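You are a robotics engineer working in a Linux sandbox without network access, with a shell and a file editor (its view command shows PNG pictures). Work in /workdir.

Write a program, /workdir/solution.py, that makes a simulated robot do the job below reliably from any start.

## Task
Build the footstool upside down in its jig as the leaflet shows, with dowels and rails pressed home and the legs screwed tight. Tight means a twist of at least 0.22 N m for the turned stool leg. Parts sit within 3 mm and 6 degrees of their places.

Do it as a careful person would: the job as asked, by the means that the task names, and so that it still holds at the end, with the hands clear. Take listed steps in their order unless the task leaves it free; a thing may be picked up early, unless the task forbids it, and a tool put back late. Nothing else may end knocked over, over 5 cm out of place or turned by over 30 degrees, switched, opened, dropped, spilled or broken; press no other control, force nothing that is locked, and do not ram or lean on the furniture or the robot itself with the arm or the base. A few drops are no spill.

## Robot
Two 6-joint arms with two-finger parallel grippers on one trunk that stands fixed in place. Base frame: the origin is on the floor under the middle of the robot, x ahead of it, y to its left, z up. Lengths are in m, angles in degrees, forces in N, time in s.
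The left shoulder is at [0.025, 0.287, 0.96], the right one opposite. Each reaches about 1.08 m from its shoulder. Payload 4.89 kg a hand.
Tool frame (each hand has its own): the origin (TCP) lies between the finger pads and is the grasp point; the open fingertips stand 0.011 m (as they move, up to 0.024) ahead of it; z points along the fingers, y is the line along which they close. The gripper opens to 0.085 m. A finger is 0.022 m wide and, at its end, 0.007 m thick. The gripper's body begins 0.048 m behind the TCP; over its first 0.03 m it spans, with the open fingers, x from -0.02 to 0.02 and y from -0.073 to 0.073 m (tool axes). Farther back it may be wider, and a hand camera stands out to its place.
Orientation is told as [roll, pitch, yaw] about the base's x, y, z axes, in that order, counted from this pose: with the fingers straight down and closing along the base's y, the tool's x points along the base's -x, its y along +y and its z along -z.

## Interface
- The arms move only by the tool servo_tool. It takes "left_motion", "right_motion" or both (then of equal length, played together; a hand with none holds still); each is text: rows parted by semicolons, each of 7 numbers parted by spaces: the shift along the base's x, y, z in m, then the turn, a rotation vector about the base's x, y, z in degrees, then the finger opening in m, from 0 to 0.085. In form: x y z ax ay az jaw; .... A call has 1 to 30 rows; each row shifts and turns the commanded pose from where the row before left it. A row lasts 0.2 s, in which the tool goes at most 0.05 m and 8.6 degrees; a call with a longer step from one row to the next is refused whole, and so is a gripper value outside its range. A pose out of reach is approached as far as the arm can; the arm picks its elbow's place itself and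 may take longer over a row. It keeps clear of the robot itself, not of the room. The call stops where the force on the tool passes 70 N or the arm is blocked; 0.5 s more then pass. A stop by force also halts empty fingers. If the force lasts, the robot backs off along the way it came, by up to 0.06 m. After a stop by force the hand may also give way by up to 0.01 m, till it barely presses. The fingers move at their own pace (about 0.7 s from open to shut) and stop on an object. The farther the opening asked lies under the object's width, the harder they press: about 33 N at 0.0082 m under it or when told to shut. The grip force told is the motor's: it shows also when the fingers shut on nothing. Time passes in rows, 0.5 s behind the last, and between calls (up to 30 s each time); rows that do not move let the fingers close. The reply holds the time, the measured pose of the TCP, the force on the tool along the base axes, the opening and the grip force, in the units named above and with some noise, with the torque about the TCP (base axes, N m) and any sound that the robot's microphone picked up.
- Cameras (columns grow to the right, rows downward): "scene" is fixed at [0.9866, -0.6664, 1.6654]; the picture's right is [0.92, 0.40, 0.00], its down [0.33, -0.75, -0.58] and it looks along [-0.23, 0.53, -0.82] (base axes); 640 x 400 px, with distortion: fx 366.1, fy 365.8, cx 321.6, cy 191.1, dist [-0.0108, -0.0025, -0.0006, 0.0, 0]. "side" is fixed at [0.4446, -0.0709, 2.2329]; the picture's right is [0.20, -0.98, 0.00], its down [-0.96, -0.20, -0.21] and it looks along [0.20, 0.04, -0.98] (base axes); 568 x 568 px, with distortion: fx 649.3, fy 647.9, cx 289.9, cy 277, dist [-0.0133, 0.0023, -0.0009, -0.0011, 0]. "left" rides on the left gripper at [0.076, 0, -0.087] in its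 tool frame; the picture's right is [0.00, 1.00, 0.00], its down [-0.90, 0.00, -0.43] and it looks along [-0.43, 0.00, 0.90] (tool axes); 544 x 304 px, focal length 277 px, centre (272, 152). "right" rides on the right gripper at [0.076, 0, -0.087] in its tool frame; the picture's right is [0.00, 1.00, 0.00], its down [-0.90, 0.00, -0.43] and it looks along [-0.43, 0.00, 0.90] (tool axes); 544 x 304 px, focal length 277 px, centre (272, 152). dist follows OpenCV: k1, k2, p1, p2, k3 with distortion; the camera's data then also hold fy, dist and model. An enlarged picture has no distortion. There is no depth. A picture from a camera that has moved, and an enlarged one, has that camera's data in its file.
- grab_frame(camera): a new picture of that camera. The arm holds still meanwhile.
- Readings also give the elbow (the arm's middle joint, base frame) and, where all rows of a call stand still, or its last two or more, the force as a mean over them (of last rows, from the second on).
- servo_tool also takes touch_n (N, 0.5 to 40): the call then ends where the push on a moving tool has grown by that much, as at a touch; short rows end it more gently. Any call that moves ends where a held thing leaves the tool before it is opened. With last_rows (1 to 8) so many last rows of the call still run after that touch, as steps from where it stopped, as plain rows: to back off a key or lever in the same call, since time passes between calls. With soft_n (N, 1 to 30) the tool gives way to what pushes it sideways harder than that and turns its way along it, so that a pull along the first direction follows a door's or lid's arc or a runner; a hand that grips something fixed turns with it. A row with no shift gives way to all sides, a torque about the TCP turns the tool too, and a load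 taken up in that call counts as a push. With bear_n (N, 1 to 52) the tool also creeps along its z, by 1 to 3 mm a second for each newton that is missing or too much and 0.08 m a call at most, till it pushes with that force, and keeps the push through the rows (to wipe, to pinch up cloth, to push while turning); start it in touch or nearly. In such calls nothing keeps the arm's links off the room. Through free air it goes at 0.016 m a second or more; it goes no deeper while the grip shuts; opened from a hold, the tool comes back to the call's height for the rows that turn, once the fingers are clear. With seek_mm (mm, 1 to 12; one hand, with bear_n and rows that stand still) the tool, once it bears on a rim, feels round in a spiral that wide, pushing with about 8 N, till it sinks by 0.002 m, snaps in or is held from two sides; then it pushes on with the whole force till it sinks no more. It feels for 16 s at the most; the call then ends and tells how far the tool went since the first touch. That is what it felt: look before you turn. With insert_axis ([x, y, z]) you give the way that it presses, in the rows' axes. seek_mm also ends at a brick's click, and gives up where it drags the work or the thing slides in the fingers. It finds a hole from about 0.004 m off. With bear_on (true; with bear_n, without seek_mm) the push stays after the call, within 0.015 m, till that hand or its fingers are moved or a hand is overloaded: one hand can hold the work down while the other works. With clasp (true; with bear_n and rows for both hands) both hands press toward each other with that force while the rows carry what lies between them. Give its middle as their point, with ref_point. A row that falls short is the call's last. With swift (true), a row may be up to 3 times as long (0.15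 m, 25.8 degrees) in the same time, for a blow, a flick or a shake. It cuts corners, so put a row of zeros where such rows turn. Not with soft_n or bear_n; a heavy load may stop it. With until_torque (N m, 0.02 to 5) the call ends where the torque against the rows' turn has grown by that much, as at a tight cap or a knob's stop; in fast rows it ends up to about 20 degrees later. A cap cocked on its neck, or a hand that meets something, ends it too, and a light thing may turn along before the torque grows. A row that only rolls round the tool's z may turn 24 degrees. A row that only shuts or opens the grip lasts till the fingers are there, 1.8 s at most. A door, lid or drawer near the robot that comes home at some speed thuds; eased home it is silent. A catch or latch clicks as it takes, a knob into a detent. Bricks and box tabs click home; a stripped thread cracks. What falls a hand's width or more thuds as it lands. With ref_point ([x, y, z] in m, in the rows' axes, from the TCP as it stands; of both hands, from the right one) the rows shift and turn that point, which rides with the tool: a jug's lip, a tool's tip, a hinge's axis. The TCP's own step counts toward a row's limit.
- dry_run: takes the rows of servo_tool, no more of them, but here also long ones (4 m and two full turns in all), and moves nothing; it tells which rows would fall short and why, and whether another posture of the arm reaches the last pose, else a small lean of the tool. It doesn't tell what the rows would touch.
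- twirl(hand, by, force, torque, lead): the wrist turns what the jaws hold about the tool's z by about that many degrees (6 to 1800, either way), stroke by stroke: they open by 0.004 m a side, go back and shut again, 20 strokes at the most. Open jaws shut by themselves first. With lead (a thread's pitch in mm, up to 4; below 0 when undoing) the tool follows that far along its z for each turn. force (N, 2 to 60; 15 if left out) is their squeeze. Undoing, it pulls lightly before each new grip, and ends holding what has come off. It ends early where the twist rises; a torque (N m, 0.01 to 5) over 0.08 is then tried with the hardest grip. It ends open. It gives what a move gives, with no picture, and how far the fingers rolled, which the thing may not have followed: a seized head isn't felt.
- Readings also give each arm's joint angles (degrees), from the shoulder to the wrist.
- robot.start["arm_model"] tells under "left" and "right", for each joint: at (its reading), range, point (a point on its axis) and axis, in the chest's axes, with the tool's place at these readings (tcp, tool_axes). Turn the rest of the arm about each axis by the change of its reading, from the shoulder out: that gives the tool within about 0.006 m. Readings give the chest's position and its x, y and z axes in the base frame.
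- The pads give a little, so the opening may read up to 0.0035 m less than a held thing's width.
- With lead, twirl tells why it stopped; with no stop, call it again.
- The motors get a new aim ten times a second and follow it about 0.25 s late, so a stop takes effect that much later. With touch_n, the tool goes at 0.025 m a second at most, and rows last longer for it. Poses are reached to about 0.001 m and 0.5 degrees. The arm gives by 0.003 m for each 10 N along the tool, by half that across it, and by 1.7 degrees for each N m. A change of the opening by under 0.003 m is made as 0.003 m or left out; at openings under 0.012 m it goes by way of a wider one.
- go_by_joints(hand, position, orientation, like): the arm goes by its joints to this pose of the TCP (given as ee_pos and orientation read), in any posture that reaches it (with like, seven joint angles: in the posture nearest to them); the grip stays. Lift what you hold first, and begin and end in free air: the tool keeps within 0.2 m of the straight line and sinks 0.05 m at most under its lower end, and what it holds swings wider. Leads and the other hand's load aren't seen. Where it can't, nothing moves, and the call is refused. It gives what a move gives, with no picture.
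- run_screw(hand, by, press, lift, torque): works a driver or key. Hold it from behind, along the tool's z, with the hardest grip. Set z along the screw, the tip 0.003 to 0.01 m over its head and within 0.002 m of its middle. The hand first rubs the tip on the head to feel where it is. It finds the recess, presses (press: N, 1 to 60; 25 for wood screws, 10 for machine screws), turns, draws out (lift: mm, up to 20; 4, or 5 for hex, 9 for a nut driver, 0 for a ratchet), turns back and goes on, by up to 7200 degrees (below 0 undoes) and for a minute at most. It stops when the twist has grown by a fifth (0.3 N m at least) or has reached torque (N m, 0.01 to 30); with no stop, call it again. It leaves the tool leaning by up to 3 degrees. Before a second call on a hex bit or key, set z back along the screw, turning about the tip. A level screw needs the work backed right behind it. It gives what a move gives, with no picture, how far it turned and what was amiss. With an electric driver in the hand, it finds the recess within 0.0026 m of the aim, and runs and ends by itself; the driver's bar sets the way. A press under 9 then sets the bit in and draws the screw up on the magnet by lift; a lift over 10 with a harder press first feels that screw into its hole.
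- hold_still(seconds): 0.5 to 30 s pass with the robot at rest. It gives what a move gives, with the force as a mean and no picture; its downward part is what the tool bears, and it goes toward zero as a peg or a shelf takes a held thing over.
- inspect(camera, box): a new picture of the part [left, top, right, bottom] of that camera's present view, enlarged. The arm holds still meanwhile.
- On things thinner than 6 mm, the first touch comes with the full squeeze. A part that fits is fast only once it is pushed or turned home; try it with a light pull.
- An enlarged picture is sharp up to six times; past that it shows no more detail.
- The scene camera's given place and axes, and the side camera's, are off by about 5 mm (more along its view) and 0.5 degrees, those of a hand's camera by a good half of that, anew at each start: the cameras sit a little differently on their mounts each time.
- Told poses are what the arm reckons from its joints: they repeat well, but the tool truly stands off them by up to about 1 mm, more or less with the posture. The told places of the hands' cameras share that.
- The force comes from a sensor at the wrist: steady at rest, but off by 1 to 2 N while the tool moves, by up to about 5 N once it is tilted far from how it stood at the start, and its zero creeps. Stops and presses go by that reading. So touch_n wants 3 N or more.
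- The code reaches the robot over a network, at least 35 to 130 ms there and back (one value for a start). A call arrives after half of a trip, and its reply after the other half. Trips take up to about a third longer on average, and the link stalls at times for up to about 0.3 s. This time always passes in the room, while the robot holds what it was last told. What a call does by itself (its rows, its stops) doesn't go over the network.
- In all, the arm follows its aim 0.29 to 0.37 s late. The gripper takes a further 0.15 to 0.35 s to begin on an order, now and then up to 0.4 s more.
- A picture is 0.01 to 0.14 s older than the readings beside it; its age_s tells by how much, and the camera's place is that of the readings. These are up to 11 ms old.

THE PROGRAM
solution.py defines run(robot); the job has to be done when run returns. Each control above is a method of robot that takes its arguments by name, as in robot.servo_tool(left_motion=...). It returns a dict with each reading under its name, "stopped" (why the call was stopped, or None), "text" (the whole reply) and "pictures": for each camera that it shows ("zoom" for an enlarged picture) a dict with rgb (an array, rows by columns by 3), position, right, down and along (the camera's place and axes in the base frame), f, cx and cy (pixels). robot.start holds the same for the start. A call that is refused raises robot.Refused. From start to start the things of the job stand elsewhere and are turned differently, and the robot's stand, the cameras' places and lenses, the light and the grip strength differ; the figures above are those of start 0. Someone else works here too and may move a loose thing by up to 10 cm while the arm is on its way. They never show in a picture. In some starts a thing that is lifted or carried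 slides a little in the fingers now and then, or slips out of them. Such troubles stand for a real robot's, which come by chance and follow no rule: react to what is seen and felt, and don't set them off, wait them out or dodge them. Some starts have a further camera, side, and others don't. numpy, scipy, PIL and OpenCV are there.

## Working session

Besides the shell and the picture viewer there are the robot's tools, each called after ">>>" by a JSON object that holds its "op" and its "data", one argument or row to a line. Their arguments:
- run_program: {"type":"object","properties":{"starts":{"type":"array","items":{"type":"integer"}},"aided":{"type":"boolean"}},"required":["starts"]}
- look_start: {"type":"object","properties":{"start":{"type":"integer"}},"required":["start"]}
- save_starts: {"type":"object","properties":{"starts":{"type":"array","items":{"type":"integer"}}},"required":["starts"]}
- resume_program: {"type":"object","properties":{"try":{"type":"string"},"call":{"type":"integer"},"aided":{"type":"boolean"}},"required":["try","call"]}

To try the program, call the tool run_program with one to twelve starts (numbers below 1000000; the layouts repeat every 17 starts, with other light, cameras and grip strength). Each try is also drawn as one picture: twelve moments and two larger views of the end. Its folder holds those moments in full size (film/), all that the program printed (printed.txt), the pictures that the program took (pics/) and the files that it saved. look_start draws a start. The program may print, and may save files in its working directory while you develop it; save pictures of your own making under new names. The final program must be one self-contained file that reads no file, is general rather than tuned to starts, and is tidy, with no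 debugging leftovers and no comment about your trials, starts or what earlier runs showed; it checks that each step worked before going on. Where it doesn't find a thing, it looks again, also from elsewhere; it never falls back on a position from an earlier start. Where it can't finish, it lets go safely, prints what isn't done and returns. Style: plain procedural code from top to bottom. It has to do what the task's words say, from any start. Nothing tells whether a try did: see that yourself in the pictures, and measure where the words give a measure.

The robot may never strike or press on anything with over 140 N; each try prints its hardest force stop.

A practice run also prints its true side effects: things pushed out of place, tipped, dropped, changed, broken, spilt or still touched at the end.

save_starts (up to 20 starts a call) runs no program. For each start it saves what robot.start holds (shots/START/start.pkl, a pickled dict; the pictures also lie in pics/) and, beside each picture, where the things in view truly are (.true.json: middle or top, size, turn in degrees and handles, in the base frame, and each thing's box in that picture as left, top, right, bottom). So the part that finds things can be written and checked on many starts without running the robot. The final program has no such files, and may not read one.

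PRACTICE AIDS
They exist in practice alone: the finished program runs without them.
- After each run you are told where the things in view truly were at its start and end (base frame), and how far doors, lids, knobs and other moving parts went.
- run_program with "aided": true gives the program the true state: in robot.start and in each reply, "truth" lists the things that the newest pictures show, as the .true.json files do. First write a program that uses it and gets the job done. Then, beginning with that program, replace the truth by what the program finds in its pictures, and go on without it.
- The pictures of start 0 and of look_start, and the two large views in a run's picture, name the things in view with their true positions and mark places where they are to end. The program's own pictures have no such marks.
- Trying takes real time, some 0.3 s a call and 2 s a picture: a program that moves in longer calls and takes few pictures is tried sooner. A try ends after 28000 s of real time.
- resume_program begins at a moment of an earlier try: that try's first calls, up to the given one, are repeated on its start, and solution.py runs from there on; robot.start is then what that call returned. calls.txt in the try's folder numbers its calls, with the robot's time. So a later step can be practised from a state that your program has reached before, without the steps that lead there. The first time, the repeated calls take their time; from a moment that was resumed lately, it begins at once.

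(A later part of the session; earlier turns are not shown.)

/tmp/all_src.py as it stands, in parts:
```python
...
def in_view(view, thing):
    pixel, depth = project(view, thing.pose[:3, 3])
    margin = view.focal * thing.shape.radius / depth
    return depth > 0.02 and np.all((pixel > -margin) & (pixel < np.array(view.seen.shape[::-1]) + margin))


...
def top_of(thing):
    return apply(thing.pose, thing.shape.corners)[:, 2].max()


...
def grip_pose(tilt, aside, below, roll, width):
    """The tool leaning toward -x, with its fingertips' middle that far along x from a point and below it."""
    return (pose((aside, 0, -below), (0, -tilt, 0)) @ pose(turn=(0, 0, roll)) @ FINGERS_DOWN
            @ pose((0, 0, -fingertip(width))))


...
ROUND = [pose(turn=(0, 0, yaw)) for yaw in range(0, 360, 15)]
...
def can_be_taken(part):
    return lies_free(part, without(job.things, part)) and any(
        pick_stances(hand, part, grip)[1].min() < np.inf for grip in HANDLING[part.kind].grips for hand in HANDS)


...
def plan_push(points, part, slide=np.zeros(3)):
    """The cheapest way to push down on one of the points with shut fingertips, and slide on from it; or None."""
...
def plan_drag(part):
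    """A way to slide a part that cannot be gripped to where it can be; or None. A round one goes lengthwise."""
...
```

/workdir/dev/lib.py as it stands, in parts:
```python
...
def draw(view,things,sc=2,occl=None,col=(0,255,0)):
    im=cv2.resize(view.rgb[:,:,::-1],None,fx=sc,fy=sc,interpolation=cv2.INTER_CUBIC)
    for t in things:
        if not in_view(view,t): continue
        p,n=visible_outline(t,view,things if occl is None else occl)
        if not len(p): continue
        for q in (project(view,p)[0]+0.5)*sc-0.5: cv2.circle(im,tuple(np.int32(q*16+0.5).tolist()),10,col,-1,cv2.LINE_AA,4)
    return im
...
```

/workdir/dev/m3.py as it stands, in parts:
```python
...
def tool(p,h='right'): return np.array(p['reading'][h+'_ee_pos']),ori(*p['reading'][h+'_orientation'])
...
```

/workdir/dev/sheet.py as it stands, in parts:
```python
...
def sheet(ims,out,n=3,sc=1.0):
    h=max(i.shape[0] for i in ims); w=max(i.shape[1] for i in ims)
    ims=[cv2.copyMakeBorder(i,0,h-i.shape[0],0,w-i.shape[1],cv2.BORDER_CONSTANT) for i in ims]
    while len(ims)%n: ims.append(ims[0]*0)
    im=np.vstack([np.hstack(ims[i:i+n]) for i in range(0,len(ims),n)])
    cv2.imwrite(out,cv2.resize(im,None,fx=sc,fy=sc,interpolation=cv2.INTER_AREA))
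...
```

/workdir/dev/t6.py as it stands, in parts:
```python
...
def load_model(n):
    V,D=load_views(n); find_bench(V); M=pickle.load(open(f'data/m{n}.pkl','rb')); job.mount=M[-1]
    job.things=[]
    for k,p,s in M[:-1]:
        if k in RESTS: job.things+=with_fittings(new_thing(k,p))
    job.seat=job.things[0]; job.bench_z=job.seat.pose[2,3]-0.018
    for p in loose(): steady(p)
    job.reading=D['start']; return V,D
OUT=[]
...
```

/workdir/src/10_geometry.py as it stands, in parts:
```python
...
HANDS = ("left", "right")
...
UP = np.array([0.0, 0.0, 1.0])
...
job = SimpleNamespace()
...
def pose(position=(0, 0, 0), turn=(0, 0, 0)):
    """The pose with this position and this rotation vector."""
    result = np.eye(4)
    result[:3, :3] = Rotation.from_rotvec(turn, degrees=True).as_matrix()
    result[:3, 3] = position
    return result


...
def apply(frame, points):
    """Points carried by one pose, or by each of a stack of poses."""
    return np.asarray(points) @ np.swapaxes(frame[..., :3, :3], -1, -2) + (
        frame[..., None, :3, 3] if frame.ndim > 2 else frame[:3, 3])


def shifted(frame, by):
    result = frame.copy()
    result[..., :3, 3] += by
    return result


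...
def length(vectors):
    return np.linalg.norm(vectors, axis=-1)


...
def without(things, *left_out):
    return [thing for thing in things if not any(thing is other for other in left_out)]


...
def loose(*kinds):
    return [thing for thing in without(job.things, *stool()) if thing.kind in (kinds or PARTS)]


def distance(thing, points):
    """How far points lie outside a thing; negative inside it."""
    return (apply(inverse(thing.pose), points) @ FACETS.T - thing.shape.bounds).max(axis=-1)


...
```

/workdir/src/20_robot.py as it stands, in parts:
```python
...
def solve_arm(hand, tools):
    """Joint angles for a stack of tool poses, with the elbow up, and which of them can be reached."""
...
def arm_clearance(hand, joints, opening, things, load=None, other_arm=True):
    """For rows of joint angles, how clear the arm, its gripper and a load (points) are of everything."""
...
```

```bash
cd /workdir; cat dev/t6.py dev/fake.py dev/pre_drag.py dev/lib.py dev/t8.py dev/ed.py dev/lg.sh dev/rec.py
```

```text
"""Plans a whole build offline on a layout's model."""
import sys; sys.path.insert(0,'dev')
import lib
from lib import *
def load_model(n):
    V,D=load_views(n); find_bench(V); M=pickle.load(open(f'data/m{n}.pkl','rb')); job.mount=M[-1]
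    job.things=[]
    for k,p,s in M[:-1]:
        if k in RESTS: job.things+=with_fittings(new_thing(k,p))
    job.seat=job.things[0]; job.bench_z=job.seat.pose[2,3]-0.018
    for p in loose(): steady(p)
    job.reading=D['start']; return V,D
OUT=[]
def desc(plan):
    g=plan.grip.pose; tilt=np.degrees(np.arccos(np.clip(-g[2,2],-1,1))); sk=length(twist_of(plan.grip.askew)[3:])
    return '%s%s%.0f%s%s:%.1f'%(plan.part.kind[0],plan.hand[0].upper(),tilt,'~%.0f'%sk if sk>1 else '','' if plan.grip.for_fitting else '!',plan.cost)
def _pick(plan): OUT.append(desc(plan)); job.cur=plan
def _put(goal): job.cur.part.pose=goal; OUT[-1]='('+OUT[-1]+' to %.2f,%.2f%s)'%(*goal[:2,3],'' if abs(goal[2,2])>0.9 else ' lying')
def _set(place,goal): place.part=job.cur.part; place.part.pose=job.seat.pose@place.local
def _finish(place,hand=None):
    goal=job.seat.pose@place.local
    if place.kind=='leg':
        h,s=plan_strokes(place.part,goal); OUT[-1]+='/%s%.0f,%d'%(h[0],np.degrees(np.arccos(min(1,-s[0][2,2]))),8*(len(s)-1))
    else:
        spots=[(0.02,-0.012),(-0.02,-0.012),(0,-0.016)] if place.kind=='block' else [(0,0)]
        top=place.part.shape.corners[:,2].max()
        try: h,t=plan_push(apply(goal,[(x,y,top) for x,y in spots]),place.part); OUT[-1]+='/%s%.0f'%(h[0],np.degrees(np.arccos(min(1,-t[2,2]))))
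        except Trouble: OUT[-1]+='/NOPUSH'
    place.done=True
def _look(spot):
    if missing('block'):
        t=[t for t in truth(job.D) if t['name']=='bored corner block']
        t=max(t,key=lambda t:min(length(p.pose[:3,3]-t['centre']) for p in loose('block')))
        job.things.append(new_thing('block',pose(t['centre'],(0,0,t['yaw']))))
lib.pick=_pick; lib.put_down=_put; lib.set_in=_set; lib.finish=_finish; lib.look_again=_look
def report(n):
    V,job.D=load_model(n); OUT.clear(); t=time.time(); k=0
    while open_places() and k<45:
        k+=1
        try:
            if not next_step(): OUT.append('STUCK '+open_places()[0].kind); break
        except Trouble as e: OUT.append('TROUBLE '+e.args[0]); break
    return f'== {n} {time.time()-t:.0f}s '+' '.join(o for o in OUT if len(sys.argv)>2 or ':' not in o or o[0]=='(' or float(o.split(':')[1].split('/')[0])>3.9)
if __name__=='__main__':
    import multiprocessing as mp
    cv2.setNumThreads(1)
    with mp.Pool(2) as p:
        for r in p.imap(report,eval(sys.argv[1])): print(r,flush=True)
from rec import *
class Fake:
    class Refused(Exception): pass
    rows=0
    def servo_tool(self,left_motion=None,right_motion=None,**k):
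        hand='left' if left_motion else 'right'; r=dict(job.reading,stopped=None,text=''); t=tool_now(hand)
        for row in (left_motion or right_motion).split(';'):
            v=np.array(row.split(),float); t=shifted(turned(t,v[3:6],t[:3,3]),v[:3]); self.rows+=1
        r[hand+'_ee_pos']=t[:3,3].tolist(); r[hand+'_orientation']=Rotation.from_matrix((t@inverse(FINGERS_DOWN))[:3,:3]).as_euler('xyz',degrees=True).tolist()
        if not holds(hand): r[hand+'_grip_width']=v[6]
        return r
job.robot=Fake()
def build():
    for kind in ("block", "dowel"):
        for part in loose(kind):
            if kind == "block" and part.pose[0, 3] > 1.06 or kind == "dowel" and not is_upright(part):
                log("DRAG", about(part), can_be_taken(part))
                push = plan_drag(part)
                log(push)
                if push: drag(push)
"""Loads src/*.py into this namespace for offline work."""
import glob,pickle,sys,time,os
import numpy as np, cv2
sys.path.insert(0,'/workdir/dev')
from sheet import sheet
_src=''.join(open(f).read() for f in sorted(glob.glob('/workdir/src/*.py')))
open('/tmp/all_src.py','w').write(_src)
exec(compile(_src,'/tmp/all_src.py','exec'),globals())
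np.set_printoptions(precision=4,suppress=True,linewidth=160)
def rundir(n): return glob.glob(f'/workdir/runs/{int(n):03d}_*')[0]
def fresh_job():
    job.opening={h:OPEN for h in HANDS}; job.things=[]; job.hold=None; job.snapped=False; job.seat=None; job.chance=np.random.default_rng(0); job.places=[SimpleNamespace(kind=k,local=l,part=None,done=False) for k in PARTS for l in HANDLING[k].places]
    job.bench_z=BENCH_HEIGHT; job.bench_front=0.45; job.mount={h:np.eye(4) for h in HANDS}; job.bench_warmth={h:-0.35 for h in HANDS}
def load_views(n):
    D=pickle.load(open(f'/workdir/data/s{n}.pkl' if isinstance(n,int) else n,'rb')); fresh_job(); V=[]
    for r in D['raw']:
        job.reading=r['reading']; v=read_picture(r['hand'],r['picture']); v.rgb=r['picture']['rgb']; v.reading=r['reading']; V.append(v)
    return V,D
def draw(view,things,sc=2,occl=None,col=(0,255,0)):
    im=cv2.resize(view.rgb[:,:,::-1],None,fx=sc,fy=sc,interpolation=cv2.INTER_CUBIC)
    for t in things:
        if not in_view(view,t): continue
        p,n=visible_outline(t,view,things if occl is None else occl)
        if not len(p): continue
        for q in (project(view,p)[0]+0.5)*sc-0.5: cv2.circle(im,tuple(np.int32(q*16+0.5).tolist()),10,col,-1,cv2.LINE_AA,4)
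    return im
def ortho(view,z,img,x0=0.5,y0=-0.7,cell=0.0015,shape=(1040,540)):
    P=np.array([[view.focal,0,view.centre[0]],[0,view.focal,view.centre[1]],[0,0,1]])@inverse(camera_pose(view))[:3]
    H=P@np.array([[cell,0,x0],[0,cell,y0],[0,0,z],[0,0,1]])
    return cv2.warpPerspective(img,H,shape[::-1],flags=cv2.INTER_LINEAR|cv2.WARP_INVERSE_MAP)

def truth(D):
    t=D['start']['truth']; return t['things'] if isinstance(t,dict) else t
import sys; sys.path.insert(0,'dev')
from t6 import *
def why(n,kind,xy,top=8):
    V,job.D=load_model(n); part=min(loose(kind),key=lambda p:length(p.pose[:2,3]-xy)); fixed=without(job.things,*loose())
    rows=[]
    for k,g in enumerate(HANDLING[kind].grips):
        for h in HANDS:
            tools=part.pose@HANDLING[kind].spins@g.askew@g.pose
            j,ok=solve_arm(h,tools); j2,ok2=solve_arm(h,backed(tools,0.08))
            for i in np.flatnonzero(ok&(tools[:,2,2]<0.1)):
                gaps={t.kind:arm_clearance(h,j[i:i+1],g.opening,[t],other_arm=False)[0] for t in fixed if t.kind in('seat','leaflet','dowel holder','leg holder')}
                gaps['bench']=arm_clearance(h,j[i:i+1],g.opening,[],other_arm=False)[0]
                w=min(gaps,key=lambda k:gaps[k]-1e-6*(k=='bench'))
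                rows.append((gaps[w],w,k,h,round(np.degrees(np.arccos(-g.pose[2,2]))),g.for_fitting,round(length(twist_of(g.askew)[3:])),np.degrees(j[i]).round(),bool(ok2[i]),np.degrees(j2[i,2]).round()))
    print(n,kind,part.pose[:3,3],len(rows))
    for r in sorted(rows,key=lambda r:-r[0])[:top]: print('  %.1f'%(1000*r[0]),*r[1:])
for a in eval(sys.argv[1]): why(*a)
import glob
def rep(old,new,count=1):
    hits=[f for f in sorted(glob.glob('/workdir/src/*.py')) if old in open(f).read()]
    assert len(hits)==1,(hits,old[:60])
    s=open(hits[0]).read(); assert count==0 or s.count(old)==count,(s.count(old),old[:60])
    open(hits[0],'w').write(s.replace(old,new))
def func(name,new):
    """Replaces a whole top-level function."""
    import re
    for f in sorted(glob.glob('/workdir/src/*.py')):
        s=open(f).read(); m=re.search(r'^def '+name+r'\(.*?(?=^\S|\Z)',s,re.S|re.M) if '\ndef '+name+'(' in '\n'+s else None
        if m:
            i=m.start(); j=re.compile(r'^[^\s)]',re.M).search(s,s.index('\n',i)+1); j=j.start() if j else len(s)
            open(f,'w').write(s[:i]+(new.strip('\n')+'\n\n\n' if new.strip() else '')+s[j:]); return
    raise KeyError(name)
#!/bin/bash
# lg.sh RUN FROM TO [extra grep -v]
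awk -v a=${2:-0} -v b=${3:-99999} '/^\[/{split(substr($1,2),x," "); c=x[1]+0} c>=a && c<=b' /workdir/runs/$1/dbg.txt | grep -v "~ servo_tool [a-z]* {} *  p" | grep -v "fit -> \|find_in_hand $\|height_in $\|has_changed $\| park \|${4:-zzzz}" | sed -e 's/; the commanded pose now lies.*tool got//' -e 's/the force on the tool changed by as much as was asked/touch/' -e 's/ cpu=[0-9]*//' -e 's/~ servo_tool/~/' -e 's/stopped in //' -e 's/ (\(left\|right\) hand)//' | cut -c1-${W:-200}
"""Offline access to records made by the hooks."""
from lib import *
import lib, json
STATE='';STOP_WHEN='';VERBOSE=False;PRELUDE='';EXTRA_WRAPS=[]
_h=open('/workdir/dev/hooks.py').read()
exec(_h[:_h.index('_real_run = run')],globals())
def rdir(r): return glob.glob(f'/workdir/runs/{r}')[0] if glob.glob(f'/workdir/runs/{r}') else glob.glob(f'/workdir/runs/{r}*')[0]
def load_rec(r,name):
    d=rdir(r); f=name if name.startswith('/') else glob.glob(f'{d}/rec/{name}*')[0]
    R=pickle.load(open(f,'rb')); s=loads(R['state']); s.pop('call'); vars(job).update(s); now=job.reading
    V=[]
    files=sorted((x for x in glob.glob(f'{d}/pics/*.png') if not os.path.basename(x).startswith('000')),key=lambda x:int(os.path.basename(x).split('_')[0]))
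    calls=[int(l.split()[0]) for l in open(d+'/calls.txt') if 'grab_frame' in l or 'inspect' in l]
    byc=dict(zip(calls[::-1],files[::-1]))
    for hand,call,reading,corr,pic in R['views']:
        p=[byc[call]]
        pic=dict(pic,rgb=cv2.imread(p[0])[:,:,::-1].copy()); job.reading=reading
        v=read_picture(hand,pic); v.rgb=pic['rgb']; v.correction=corr; v.call=call; v.reading=reading; V.append(v)
    job.reading=now
    return V,R
def overlay(v,things,sc=2,mask=True,hi=None):
    im=draw(v,things,sc,job.things+[t for t in things if not any(t is x for x in job.things)] if hi is None else job.things)
    if mask:
        e=cv2.Canny(cv2.resize(np.uint8(v.seen)*255,None,fx=sc,fy=sc,interpolation=cv2.INTER_NEAREST),50,100); im[e>0]=(255,0,255)
    return im
def load_state(r,c):
    s=loads(open(f'{rdir(r)}/state/{c:04d}.bin','rb').read()); s['inset']=np.float32(s['inset'])*CELL; s.pop('call'); vars(job).update(s)
if __name__=='__main__':
    ims=[]
    for name in sys.argv[2:]:
        V,R=load_rec(sys.argv[1],name)
        ims+=[overlay(v,job.things,1.5) for v in V]
    sheet(ims,'/workdir/v/a.png',2)
```

View /workdir/start0/pics/000_scene.png

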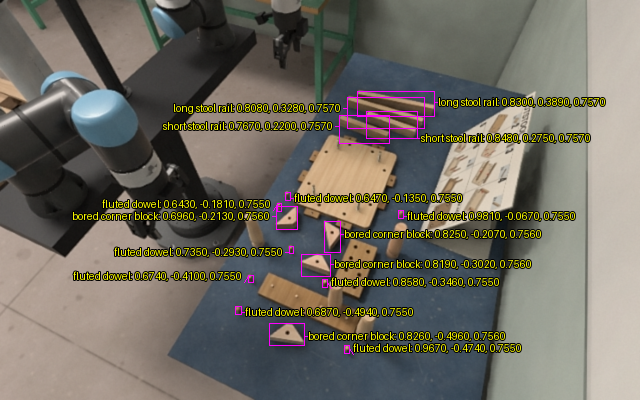

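```bash
cd /workdir; export OMP_NUM_THREADS=1 OPENBLAS_NUM_THREADS=1
python - <<'E'
s=open('dev/t6.py').read()
s=s.replace("""        try: h,t=plan_push(apply(goal,[(x,y,top) for x,y in spots]),place.part); OUT[-1]+='/%s%.0f'%(h[0],np.degrees(np.arccos(min(1,-t[2,2]))))
        except Trouble: OUT[-1]+='/NOPUSH'
""","""        p=plan_push(apply(goal,[(x,y,top) for x,y in spots]),place.part)
        OUT[-1]+='/%s%.0f'%(p.hand[0],np.degrees(np.arccos(min(1,-p.tool[2,2])))) if p else '/NOPUSH'
""")
s=s.replace("lib.pick=_pick;","""def _drag(push):
    part=min(loose(),key=lambda p:distance(p,push.tool[:3,3])); part.pose=shifted(part.pose,push.slide); OUT.append('(DRAG %s %s)'%(part.kind,np.round(push.slide,3)))
lib.drag=_drag; lib.pick=_pick;""")
open('dev/t6.py','w').write(s)
E
cat > /tmp/a.py <<'E'
import sys; sys.path.insert(0,'dev')
from t6 import *
V,job.D=load_model(7); part=max(loose('block'),key=lambda p:p.pose[0,3])
print(part.pose, apply(part.pose,part.shape.corners))
for t in job.things:
    if length(t.pose[:3,3]-part.pose[:3,3])<0.3: print(t.kind,t.pose[:3,3])
for h in HANDS:
  for tilt in (30,45,52,60,65,70,75):
    for pt in apply(part.pose,part.shape.corners)[4:]:
        pt=0.9*pt+0.1*part.pose[:3,3]; pt[2]=top_of(part)
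        edge = 0.011 * np.sign(tilt) * np.array([np.cos(np.radians(tilt)), -np.sin(np.radians(tilt))])
        tools = np.array([pose(pt) @ spin @ grip_pose(tilt, *edge, roll, 0.0) for spin in ROUND for roll in (0, 180)])
        j,ok=solve_arm(h,shifted(tools,0.025*UP))
        if ok.any(): print(h,tilt,pt,ok.sum(),np.degrees(j[ok,2]).max().round(), arm_clearance(h,j[ok],0.0,without(job.things,part),other_arm=False).max().round(4))
sheet([draw(v,job.things,1.5) for v in V if in_view(v,part)][:4],'/workdir/v/a.png',2)
E
python /tmp/a.py
```

```text
[[ 0.3243  0.9459 -0.      1.0962]
 [-0.9459  0.3243 -0.     -0.163 ]
 [ 0.      0.      1.      0.7558]
 [ 0.      0.      0.      1.    ]] [[ 1.069  -0.1277  0.7403]
 [ 1.0964 -0.2075  0.7403]
 [ 1.1182 -0.1631  0.7403]
 [ 1.1135 -0.1494  0.7403]
 [ 1.069  -0.1277  0.7713]
 [ 1.0964 -0.2075  0.7713]
 [ 1.1182 -0.1631  0.7713]
 [ 1.1135 -0.1494  0.7713]]
stop [ 0.8392 -0.0114  0.7456]
dowel holder [ 0.9247 -0.1286  0.7515]
leg [ 0.8778 -0.2985  0.827 ]
block [ 0.8332 -0.1343  0.7558]
block [ 1.0962 -0.163   0.7558]
block [ 0.9185 -0.3993  0.7532]
dowel [ 0.89   -0.0487  0.7553]
dowel [ 0.9667 -0.3411  0.7553]
dowel [ 0.9948 -0.0601  0.7553]
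leg holder [ 0.8269 -0.2697  0.7475]
peg [ 0.8609 -0.2697  0.7616]
peg [ 0.9289 -0.2697  0.7617]
right 45 [ 1.0717 -0.1312  0.7713] 6 29.0 -0.0176
right 45 [ 1.0964 -0.2031  0.7713] 4 25.0 -0.0263
right 52 [ 1.0717 -0.1312  0.7713] 8 35.0 -0.026
right 52 [ 1.0964 -0.2031  0.7713] 8 32.0 -0.0255
right 52 [ 1.116  -0.1631  0.7713] 1 9.0 -0.0611
right 52 [ 1.1118 -0.1508  0.7713] 1 11.0 -0.0525
right 60 [ 1.0717 -0.1312  0.7713] 8 38.0 -0.0298
right 60 [ 1.0964 -0.2031  0.7713] 8 35.0 -0.015
right 60 [ 1.116  -0.1631  0.7713] 3 17.0 -0.0503
right 60 [ 1.1118 -0.1508  0.7713] 3 18.0 -0.0381
right 65 [ 1.0717 -0.1312  0.7713] 8 38.0 -0.0336
right 65 [ 1.0964 -0.2031  0.7713] 8 35.0 -0.0068
right 65 [ 1.116  -0.1631  0.7713] 3 17.0 -0.0508
right 65 [ 1.1118 -0.1508  0.7713] 3 18.0 -0.0443
right 70 [ 1.0717 -0.1312  0.7713] 6 36.0 -0.0357
right 70 [ 1.0964 -0.2031  0.7713] 6 33.0 -0.0374
right 70 [ 1.116  -0.1631  0.7713] 1 15.0 -0.05
right 70 [ 1.1118 -0.1508  0.7713] 1 16.0 -0.058
right 75 [ 1.0717 -0.1312  0.7713] 5 34.0 -0.0513
right 75 [ 1.0964 -0.2031  0.7713] 4 30.0 -0.0457
right 75 [ 1.1118 -0.1508  0.7713] 1 9.0 -0.0562
```

View /workdir/v/a.png

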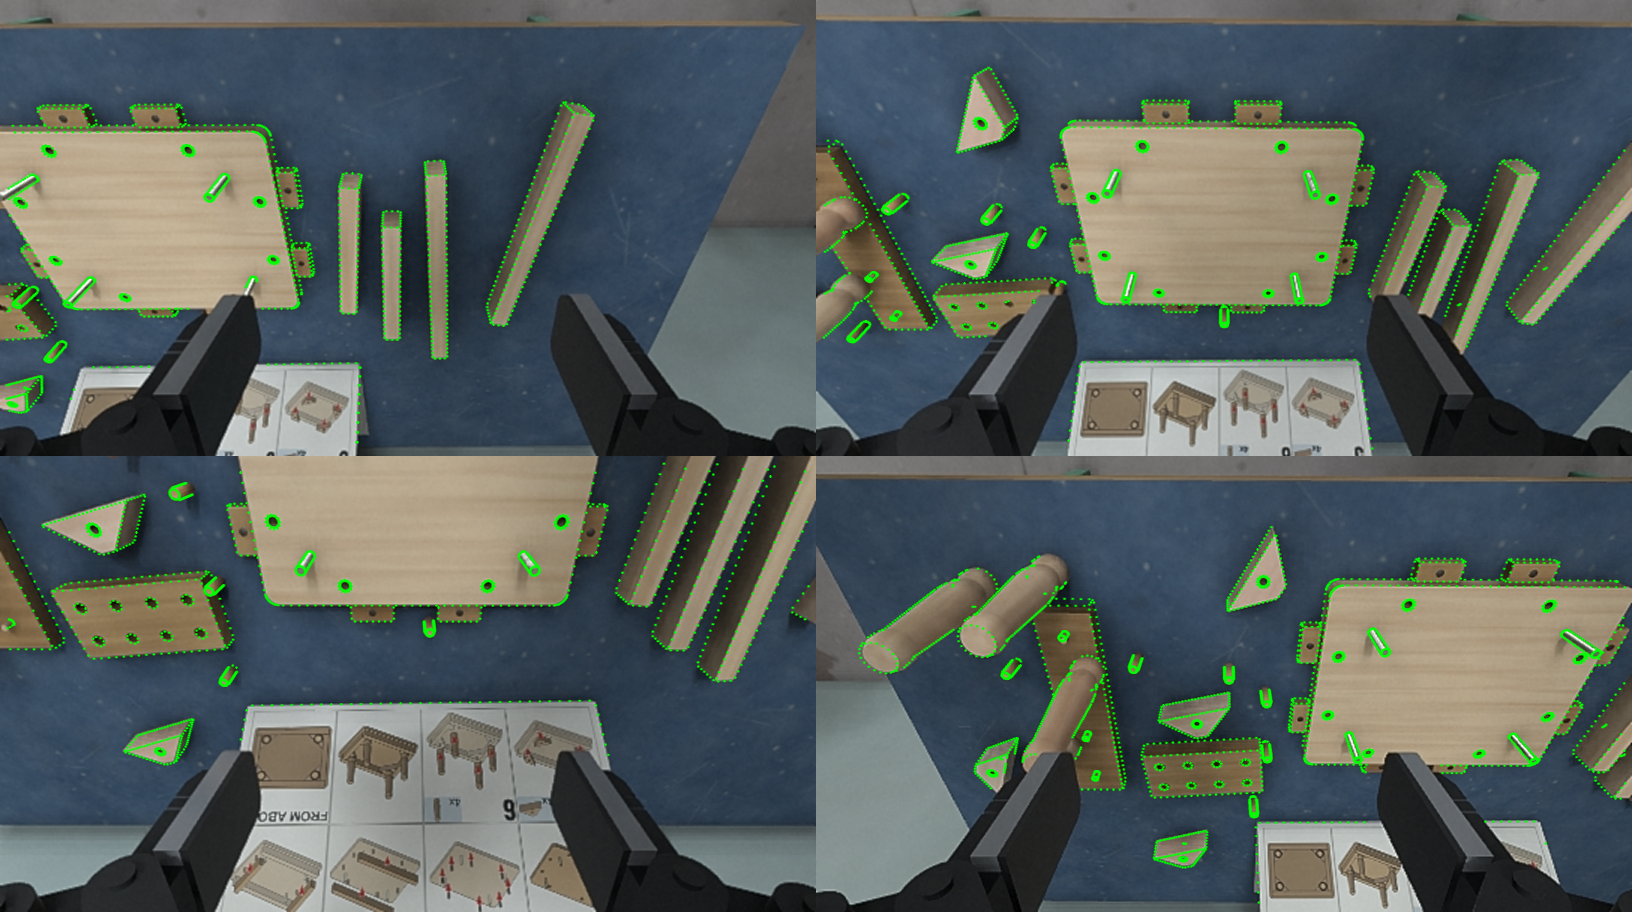

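```bash
cd /workdir; export OMP_NUM_THREADS=1 OPENBLAS_NUM_THREADS=1
python dev/t8.py "[(7,'block',(1.1,-0.16),12)]"
cat > /tmp/a.py <<'E'
import sys; sys.path.insert(0,'dev')
from t6 import *
V,job.D=load_model(7); part=max(loose('block'),key=lambda p:p.pose[0,3])
job.things=without(job.things,*loose('leg'))
print(can_be_taken(part)); t=time.time(); p=plan_drag(part); print(p, time.time()-t)
E
python /tmp/a.py; python dev/t6.py "range(17)"
```

```text
7 block [ 1.0962 -0.163   0.7558] 0
False
namespace(cost=np.float64(4.901433072664139), hand='right', tool=array([[-0.683 , -0.2588,  0.683 ,  1.0722],
       [-0.183 ,  0.9659,  0.183 , -0.1553],
       [-0.7071,  0.    , -0.7071,  0.7961],
       [ 0.    ,  0.    ,  0.    ,  1.    ]]), slide=array([-0.0554, -0.023 ,  0.    ])) 0.11238861083984375
== 0 11s 
== 1 11s bR15~12:6.7/r15
== 2 14s sL15~20:8.4/l0 bL15:5.9/l0
== 3 12s dR0:4.1/l0 bR15:4.0/l0 bR45~12:12.4/l0 (lR90:7.8 to 0.71,-0.16)
== 4 15s dR0:6.4/r0 dR60:6.5/l0 lL45:5.3/l30 (bR0:1.9 to 0.84,0.00)
== 5 14s (lR60:3.7 to 1.07,-0.46) lR75:5.4/l0,224
== 6 13s 
== 7 13s dR30:4.6/l0 dR0:6.0/l0 STUCK block
== 8 12s dR0:4.6/r0 sL0~20:7.5/l0 (bR30!:6.3 to 0.79,0.10)
== 9 15s dR15:7.9/r0
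== 10 17s lL30:4.0/r15
== 11 13s dR60:11.3/l0 (lR30:1.7 to 1.04,-0.52) bL0~12:4.9/l0
== 12 12s lL30:4.1/r15 bR30:6.0/l0 bR0~12:5.5/r15
== 13 11s 
== 14 13s dR15:7.1/r0 STUCK dowel
== 15 19s dR0:4.2/l0 dR15:5.7/r0 (lR30:2.0 to 0.71,-0.22) (lR60:3.9 to 0.80,0.35) (bR30~8!:9.1 to 0.79,0.05)
== 16 18s dL30:4.3/l0 dR15:4.5/r0 (dL60!:11.4 to 0.80,0.50 lying) dL60:11.0/r0 lL45:5.3/r30
```

```bash
cd /workdir; grep -l "left the tool" runs/*/dbg.txt runs/*/printed.txt runs/*/calls.txt 2>/dev/null; for r in 015_start10 016_start12; do echo == $r; grep -n "left the tool\|slipped" runs/$r/dbg.txt | cut -c1-330; done; ls runs/016_start12; head -5 runs/016_start12/calls.txt; for r in 016_start12 015_start10; do echo == $r; grep "find_in_hand ->" runs/$r/dbg.txt | sed -e 's/.*off/off/' | head -30 | tr '\n' ' '; done
```

```text
runs/015_start10/dbg.txt
runs/016_start12/dbg.txt
runs/005_start0/printed.txt
runs/007_start0/printed.txt
== 015_start10
328:[111 t=196 cpu=16]     ~ servo_tool right {} STOP:stopped in row 9 (right hand): the held thing left the tool; the commanded pose is now the measured one  p (951.0,-107.8,804.7) F (0.7,-0.2,0.0) M [0.03 0.07 0.04] w (0.0)
329:[111 t=196 cpu=16]   put_down TROUBLE a dowel slipped out of the fingers
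808:[237 t=429 cpu=33]   ~ servo_tool right {} STOP:stopped in row 10 (right hand): the held thing left the tool; the commanded pose is now the measured one ['heard: thud'] p (885.7,15.5,867.4) F (-0.2,-0.4,0.4) M [ 0.05 -0.02  0.04] w (0.0)
809:[237 t=429 cpu=33] set_in TROUBLE a dowel slipped out of the fingers
== 016_start12
342:[216 t=456 cpu=26]   ~ servo_tool right {} STOP:stopped in row 12 (right hand): the held thing left the tool; the commanded pose is now the measured one ['heard: thud'] p (833.3,-233.3,913.0) F (0.8,-0.5,-0.6) M [0.05 0.09 0.  ] w (0.0)
343:[216 t=456 cpu=26] set_in TROUBLE a dowel slipped out of the fingers
calls.txt
dbg.txt
film
film.png
pics
printed.txt
rec
solution.py
state
1 2.1 s servo_tool
2 5.7 s servo_tool
3 5.8 s grab_frame
4 8.9 s servo_tool
5 9.0 s grab_frame
== 016_start12
off (-1.5,-0.0,0.5) (-0.0,0.9,-0.0) [1: s0.64 f0.82 n35] off (-1.5,-0.0,0.4) (-0.0,0.6,-0.0) [1: s0.63 f0.84 n35] off (-1.5,-0.0,0.5) (-0.0,0.6,-0.0) [1: s0.63 f0.86 n35] off (-0.2,-0.0,0.5) (-0.0,-0.2,-0.0) [1: s0.61 f0.79 n33] off (-0.8,0.0,0.9) (-0.0,0.7,0.0) [1: s0.55 f0.67 n31] off (-0.6,-0.0,-0.1) (0.0,0.9,-0.0) [1: s0.60 f0.51 n36] off (-0.5,-0.0,0.0) (0.0,0.4,-0.0) [1: s0.54 f0.54 n34] off (-0.6,-0.0,0.0) (0.0,0.8,-0.0) [1: s0.59 f0.55 n36] off (0.2,0.0,0.2) (0.0,0.7,-0.0) [1: s0.61 f0.68 n34] off (0.4,0.0,0.1) (0.0,0.3,-0.0) [1: s0.61 f0.70 n32] off (0.3,-0.1,0.1) (0.0,-1.5,-0.0) [1: s0.63 f0.72 n36] off (0.7,-0.1,-0.3) (-0.0,-1.3,0.0) [1: s0.57 f0.71 n36] off (-0.5,-0.1,1.7) (-0.0,0.1,0.0) [1: s0.66 f0.76 n38] off (-0.2,-0.0,1.3) (-0.0,0.3,0.0) [1: s0.63 f0.81 n37] off (1.1,0.0,-0.6) (0.0,-1.9,0.0) [1: s0.67 f0.89 n34] off (0.8,0.0,-0.3) (-0.0,-1.7,-0.0) [1: s0.64 f0.85 n32] off (1.0,0.0,-0.5) (0.0,-1.6,0.0) [1: s0.66 f0.85 n33] == 015_start10
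[65 t=148 cpu=13]   find_in_hand -> dowel(889.3,20.6,787.3) z[0.01  0.005 1.   ] truth(890.0,21.0,788.0) tilt 1 yaw -176.0 grip (-7.0,0.2,25.4) [69 t=151 cpu=13]   find_in_hand -> dowel(889.0,19.7,778.0) z[-0.001  0.007  1.   ] truth(890.0,20.0,778.0) tilt 1 yaw -176.0 grip (-7.0,0.0,25.2) [76 t=160 cpu=13]   find_in_hand -> dowel(889.2,20.4,783.1) z[-0.003  0.003  1.   ] truth(890.0,20.0,783.0) tilt 1 yaw -175.0 grip (-7.1,-0.0,25.2) [80 t=163 cpu=14]   find_in_hand -> dowel(888.9,20.1,777.3) z[0.003 0.005 1.   ] truth(890.0,20.0,778.0) tilt 1 yaw -175.0 grip (-7.1,-0.2,25.1) [87 t=170 cpu=14]   find_in_hand -> dowel(889.5,20.2,782.5) z[ 0.003 -0.002  1.   ] truth(890.0,20.0,783.0) tilt 0 yaw -174.0 grip (-7.2,0.0,25.2) [91 t=173 cpu=15]   find_in_hand -> dowel(889.1,20.4,776.9) z[0.001 0.003 1.   ] truth(890.0,20.0,777.0) tilt 0 yaw -174.0 grip (-7.1,-0.2,25.1) [98 t=181 cpu=15]   find_in_hand -> dowel(889.1,20.3,782.5) z[ 0.004 -0.002  1.   ] truth(890.0,21.0,783.0) tilt 0 yaw -174.0 grip (-7.1,0.0,25.0) [102 t=184 cpu=15]   find_in_hand -> dowel(889.2,20.2,778.2) z[-0.007  0.004  1.   ] truth(890.0,20.0,779.0) tilt 1 yaw -174.0 grip (-7.3,-0.2,24.9) [109 t=192 cpu=16]   find_in_hand -> dowel(889.3,20.2,782.8) z[0.007 0.    1.   ] truth(890.0,20.0,783.0) tilt 0 yaw -174.0 grip (-7.4,0.3,25.0) [145 t=288 cpu=23]   find_in_hand -> dowel(888.9,20.1,787.6) z[-0.006 -0.015  1.   ] truth(889.0,20.0,788.0) tilt 2 yaw -58.0 grip (-4.9,-0.2,25.2) [149 t=291 cpu=24]   find_in_hand -> dowel(889.5,20.9,777.9) z[-0.008  0.006  1.   ] truth(890.0,21.0,778.0) tilt 1 yaw -59.0 grip (-4.9,-0.4,25.3) [153 t=295 cpu=24]   find_in_hand -> dowel(889.7,20.6,777.8) z[-0.007 -0.002  1.   ] truth(890.0,21.0,778.0) tilt 1 yaw -59.0 grip (-4.7,-0.3,25.3) [157 t=298 cpu=25]   find_in_hand -> dowel(888.7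,21.4,777.4) z[-0.001  0.002  1.   ] truth(889.0,22.0,778.0) tilt 1 yaw -59.0 grip (-4.7,-0.4,25.5) [164 t=306 cpu=25]   find_in_hand -> dowel(889.8,20.3,782.7) z[0.005 0.017 1.   ] truth(890.0,21.0,783.0) tilt 1 yaw -57.0 grip (-5.0,-0.5,25.5) [168 t=309 cpu=26]   find_in_hand -> dowel(889.1,21.0,778.1) z[-0.004 -0.006  1.   ] truth(889.0,21.0,779.0) tilt 1 yaw -58.0 grip (-4.8,-0.3,25.2) [172 t=312 cpu=26]   find_in_hand -> dowel(888.6,20.1,778.2) z[-0.001  0.008  1.   ] truth(889.0,21.0,779.0) tilt 1 yaw -58.0 grip (-4.9,-0.5,25.3) [176 t=315 cpu=27]   find_in_hand -> dowel(889.8,21.3,778.6) z[ 0.004 -0.     1.   ] truth(890.0,22.0,779.0) tilt 2 yaw -57.0 grip (-5.1,-0.4,25.0) [183 t=323 cpu=27]   find_in_hand -> dowel(889.5,20.4,782.8) z[-0.001  0.009  1.   ] truth(890.0,21.0,784.0) tilt 1 yaw -57.0 grip (-5.1,-0.6,25.4) [187 t=326 cpu=28]   find_in_hand -> dowel(888.7,21.0,778.0) z[-0.002 -0.013  1.   ] truth(889.0,21.0,779.0) tilt 2 yaw -57.0 grip (-4.9,-0.6,25.2) [194 t=334 cpu=28]   find_in_hand -> dowel(889.4,20.8,782.9) z[0.021 0.001 1.   ] truth(890.0,21.0,783.0) tilt 2 yaw -57.0 grip (-5.1,-0.4,25.1) [198 t=338 cpu=28]   find_in_hand -> dowel(888.8,21.3,777.9) z[-0.01  -0.011  1.   ] truth(889.0,22.0,778.0) tilt 1 yaw -57.0 grip (-4.9,-0.5,25.2) [202 t=341 cpu=29]   find_in_hand -> dowel(889.1,20.9,777.2) z[0.003 0.006 1.   ] truth(889.0,21.0,778.0) tilt 1 yaw -57.0 grip (-5.0,-0.3,25.3) [209 t=349 cpu=30]   find_in_hand -> dowel(889.3,20.5,783.3) z[0.009 0.012 1.   ] truth(889.0,21.0,783.0) tilt 1 yaw -57.0 grip (-5.5,-0.1,24.3) 
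```

```bash
cd /workdir; W=230 dev/lg.sh 016_start12 205 218; W=230 dev/lg.sh 015_start10 228 238;  grep -B3 -A3 "left the tool" runs/005_start0/printed.txt runs/007_start0/printed.txt | cut -c1-330
```

```text
[205 t=428]   post_watcher -> True (706.2,37.5,876.3)
[207 t=428]   stool_views -> corr (0.0,0.0,0.0) (-0.8,-0.6,-0.3) seat (789.5,-49.7,758.2) yaw -0.12
[207 t=428]   height_in -> (0.3) [3: s0.54 f0.49 n81]
[207 t=428] is_home -> True dowel(829.3,-179.8,760.7) z[0. 0. 1.] truth(830.0,-180.0,760.0) tilt 1 yaw -101.0
[207 t=428] === STEP {'dowel': 5, 'long rail': 0, 'short rail': 0, 'block': 0, 'leg': 0}
[207 t=428] pick right dowel(849.4,-346.2,755.5) z[0. 0. 1.] truth(850.0,-346.0,755.0) tilt 0 yaw 148.0 grip(cost 0.7 tilt 15 p(-6.3,-0.0,25.5) lean 0) cost 2.4 goal (689.7,20.5,760.7)
[210 t=440]   ~ right {'touch_n': 5}   p (858.5,-350.5,792.9) F (1.2,-0.1,-0.4) M [0.02 0.18 0.02] w (18.0)
[211 t=442]   ~ right {'touch_n': 5}   p (856.0,-349.0,780.5) F (1.0,-0.1,-0.5) M [0.03 0.12 0.02] w (18.0)
[213 t=445] pick -> width (10.0) look s0.34 n20 moved (1.0,0.6,0.0)
[213 t=445] set_in dowel (689.7,20.5,760.7)
[216 t=456]   ~ right {} STOP:row 12: the held thing left the tool; the commanded pose is now the measured one ['heard: thud'] p (833.3,-233.3,913.0) F (0.8,-0.5,-0.6) M [0.05 0.09 0.  ] w (0.0)
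[216 t=456] set_in TROUBLE a dowel slipped out of the fingers
[216 t=456] clear_hands 
[216 t=456] look_again (826.8,-231.8,887.8)
[230 t=407]   ~ right {'touch_n': 5}   p (630.2,-516.4,792.4) F (0.5,-0.5,0.4) M [0.04 0.09 0.04] w (18.3)
[231 t=408]   ~ right {'touch_n': 5}   p (632.0,-516.3,780.0) F (0.3,0.1,1.1) M [-0.05  0.08  0.01] w (18.3)
[233 t=411] pick -> width (9.6) grip (-6.8,-0.0,25.2)
[233 t=411] set_in dowel (888.5,21.2,760.2)
[237 t=429]   ~ right {} STOP:row 10: the held thing left the tool; the commanded pose is now the measured one ['heard: thud'] p (885.7,15.5,867.4) F (-0.2,-0.4,0.4) M [ 0.05 -0.02  0.04] w (0.0)
[237 t=429] set_in TROUBLE a dowel slipped out of the fingers
[237 t=429] clear_hands 
[237 t=429] look_again (889.0,21.5,842.2)
runs/005_start0/printed.txt-  d 88.7 [0.6931, -0.0693, 0.7966] [-0.8, 0.0, 0.4] F [-6.2, -2.6, 35.4] T [-0.1, 0.2, 0.03] w 0.0 22.8 
runs/005_start0/printed.txt-[([0.691, -0.069, 0.76], 2, [0.745, 0.776])]
runs/005_start0/printed.txt-shut 103.8 [0.6867, -0.4947, 0.7805] [-0.1, 0.4, -0.1] F [0.1, -0.1, -0.3] T [0.0, 0.0, 0.0] w 0.0101 32.7 
runs/005_start0/printed.txt:STOP stopped in row 13 (right hand): the held thing left the tool; the commanded pose is now the measured one
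runs/005_start0/printed.txt-over 111.7 [0.6926, 0.0696, 0.8] [0.0, -0.2, -0.1] F [0.3, 0.2, 0.2] T [-0.01, 0.05, 0.02] w 0.0 26.8 
runs/005_start0/printed.txt-  seek 130.3 [0.696, 0.0686, 0.781] [0.3, -0.3, -0.1] F [-0.2, 5.1, 7.7] T [0.0, 0.07, -0.05] w 0.0 26.4 the right tool went since the first touch: [0.0031, -0.0007, 0.0]
runs/005_start0/printed.txt-open 132.8 [0.6959, 0.0685, 0.781] [0.4, -0.2, -0.2] F [-0.2, 0.1, 0.0] T [-0.03, -0.02, -0.02] w 0.03 0.0 
--
runs/007_start0/printed.txt-block down 18.0 [0.7188, -0.1034, 0.8449] [0.0, -0.2, -45.2] F [0.0, 0.6, 0.4] T [-0.07, 0.01, 0.02] w 0.0347 33.0 stopped in row 3 (right hand): the force on the tool changed by as much as was asked; the commanded pose now lies on the row's line, as far along as the tool got
runs/007_start0/printed.txt-[]
runs/007_start0/printed.txt-leg held 29.2 [0.6378, -0.3069, 0.8767] [0.2, 0.1, -0.1] F [0.1, 0.6, 0.0] T [-0.06, 0.02, 0.01] w 0.0293 33.2 
runs/007_start0/printed.txt:STOP stopped in row 4 (right hand): the held thing left the tool; the commanded pose is now the measured one
runs/007_start0/printed.txt-over 36.8 [0.7211, -0.1011, 0.9414] [-0.3, -0.1, -0.1] F [0.2, 0.3, 0.0] T [-0.02, 0.03, 0.03] w 0.0 23.8 
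runs/007_start0/printed.txt-touch 39.8 [0.7214, -0.1011, 0.9211] [-0.2, -0.1, -0.1] F [0.2, 0.1, 0.2] T [0.0, 0.03, -0.01] w 0.0 24.5 
runs/007_start0/printed.txt-[]
```

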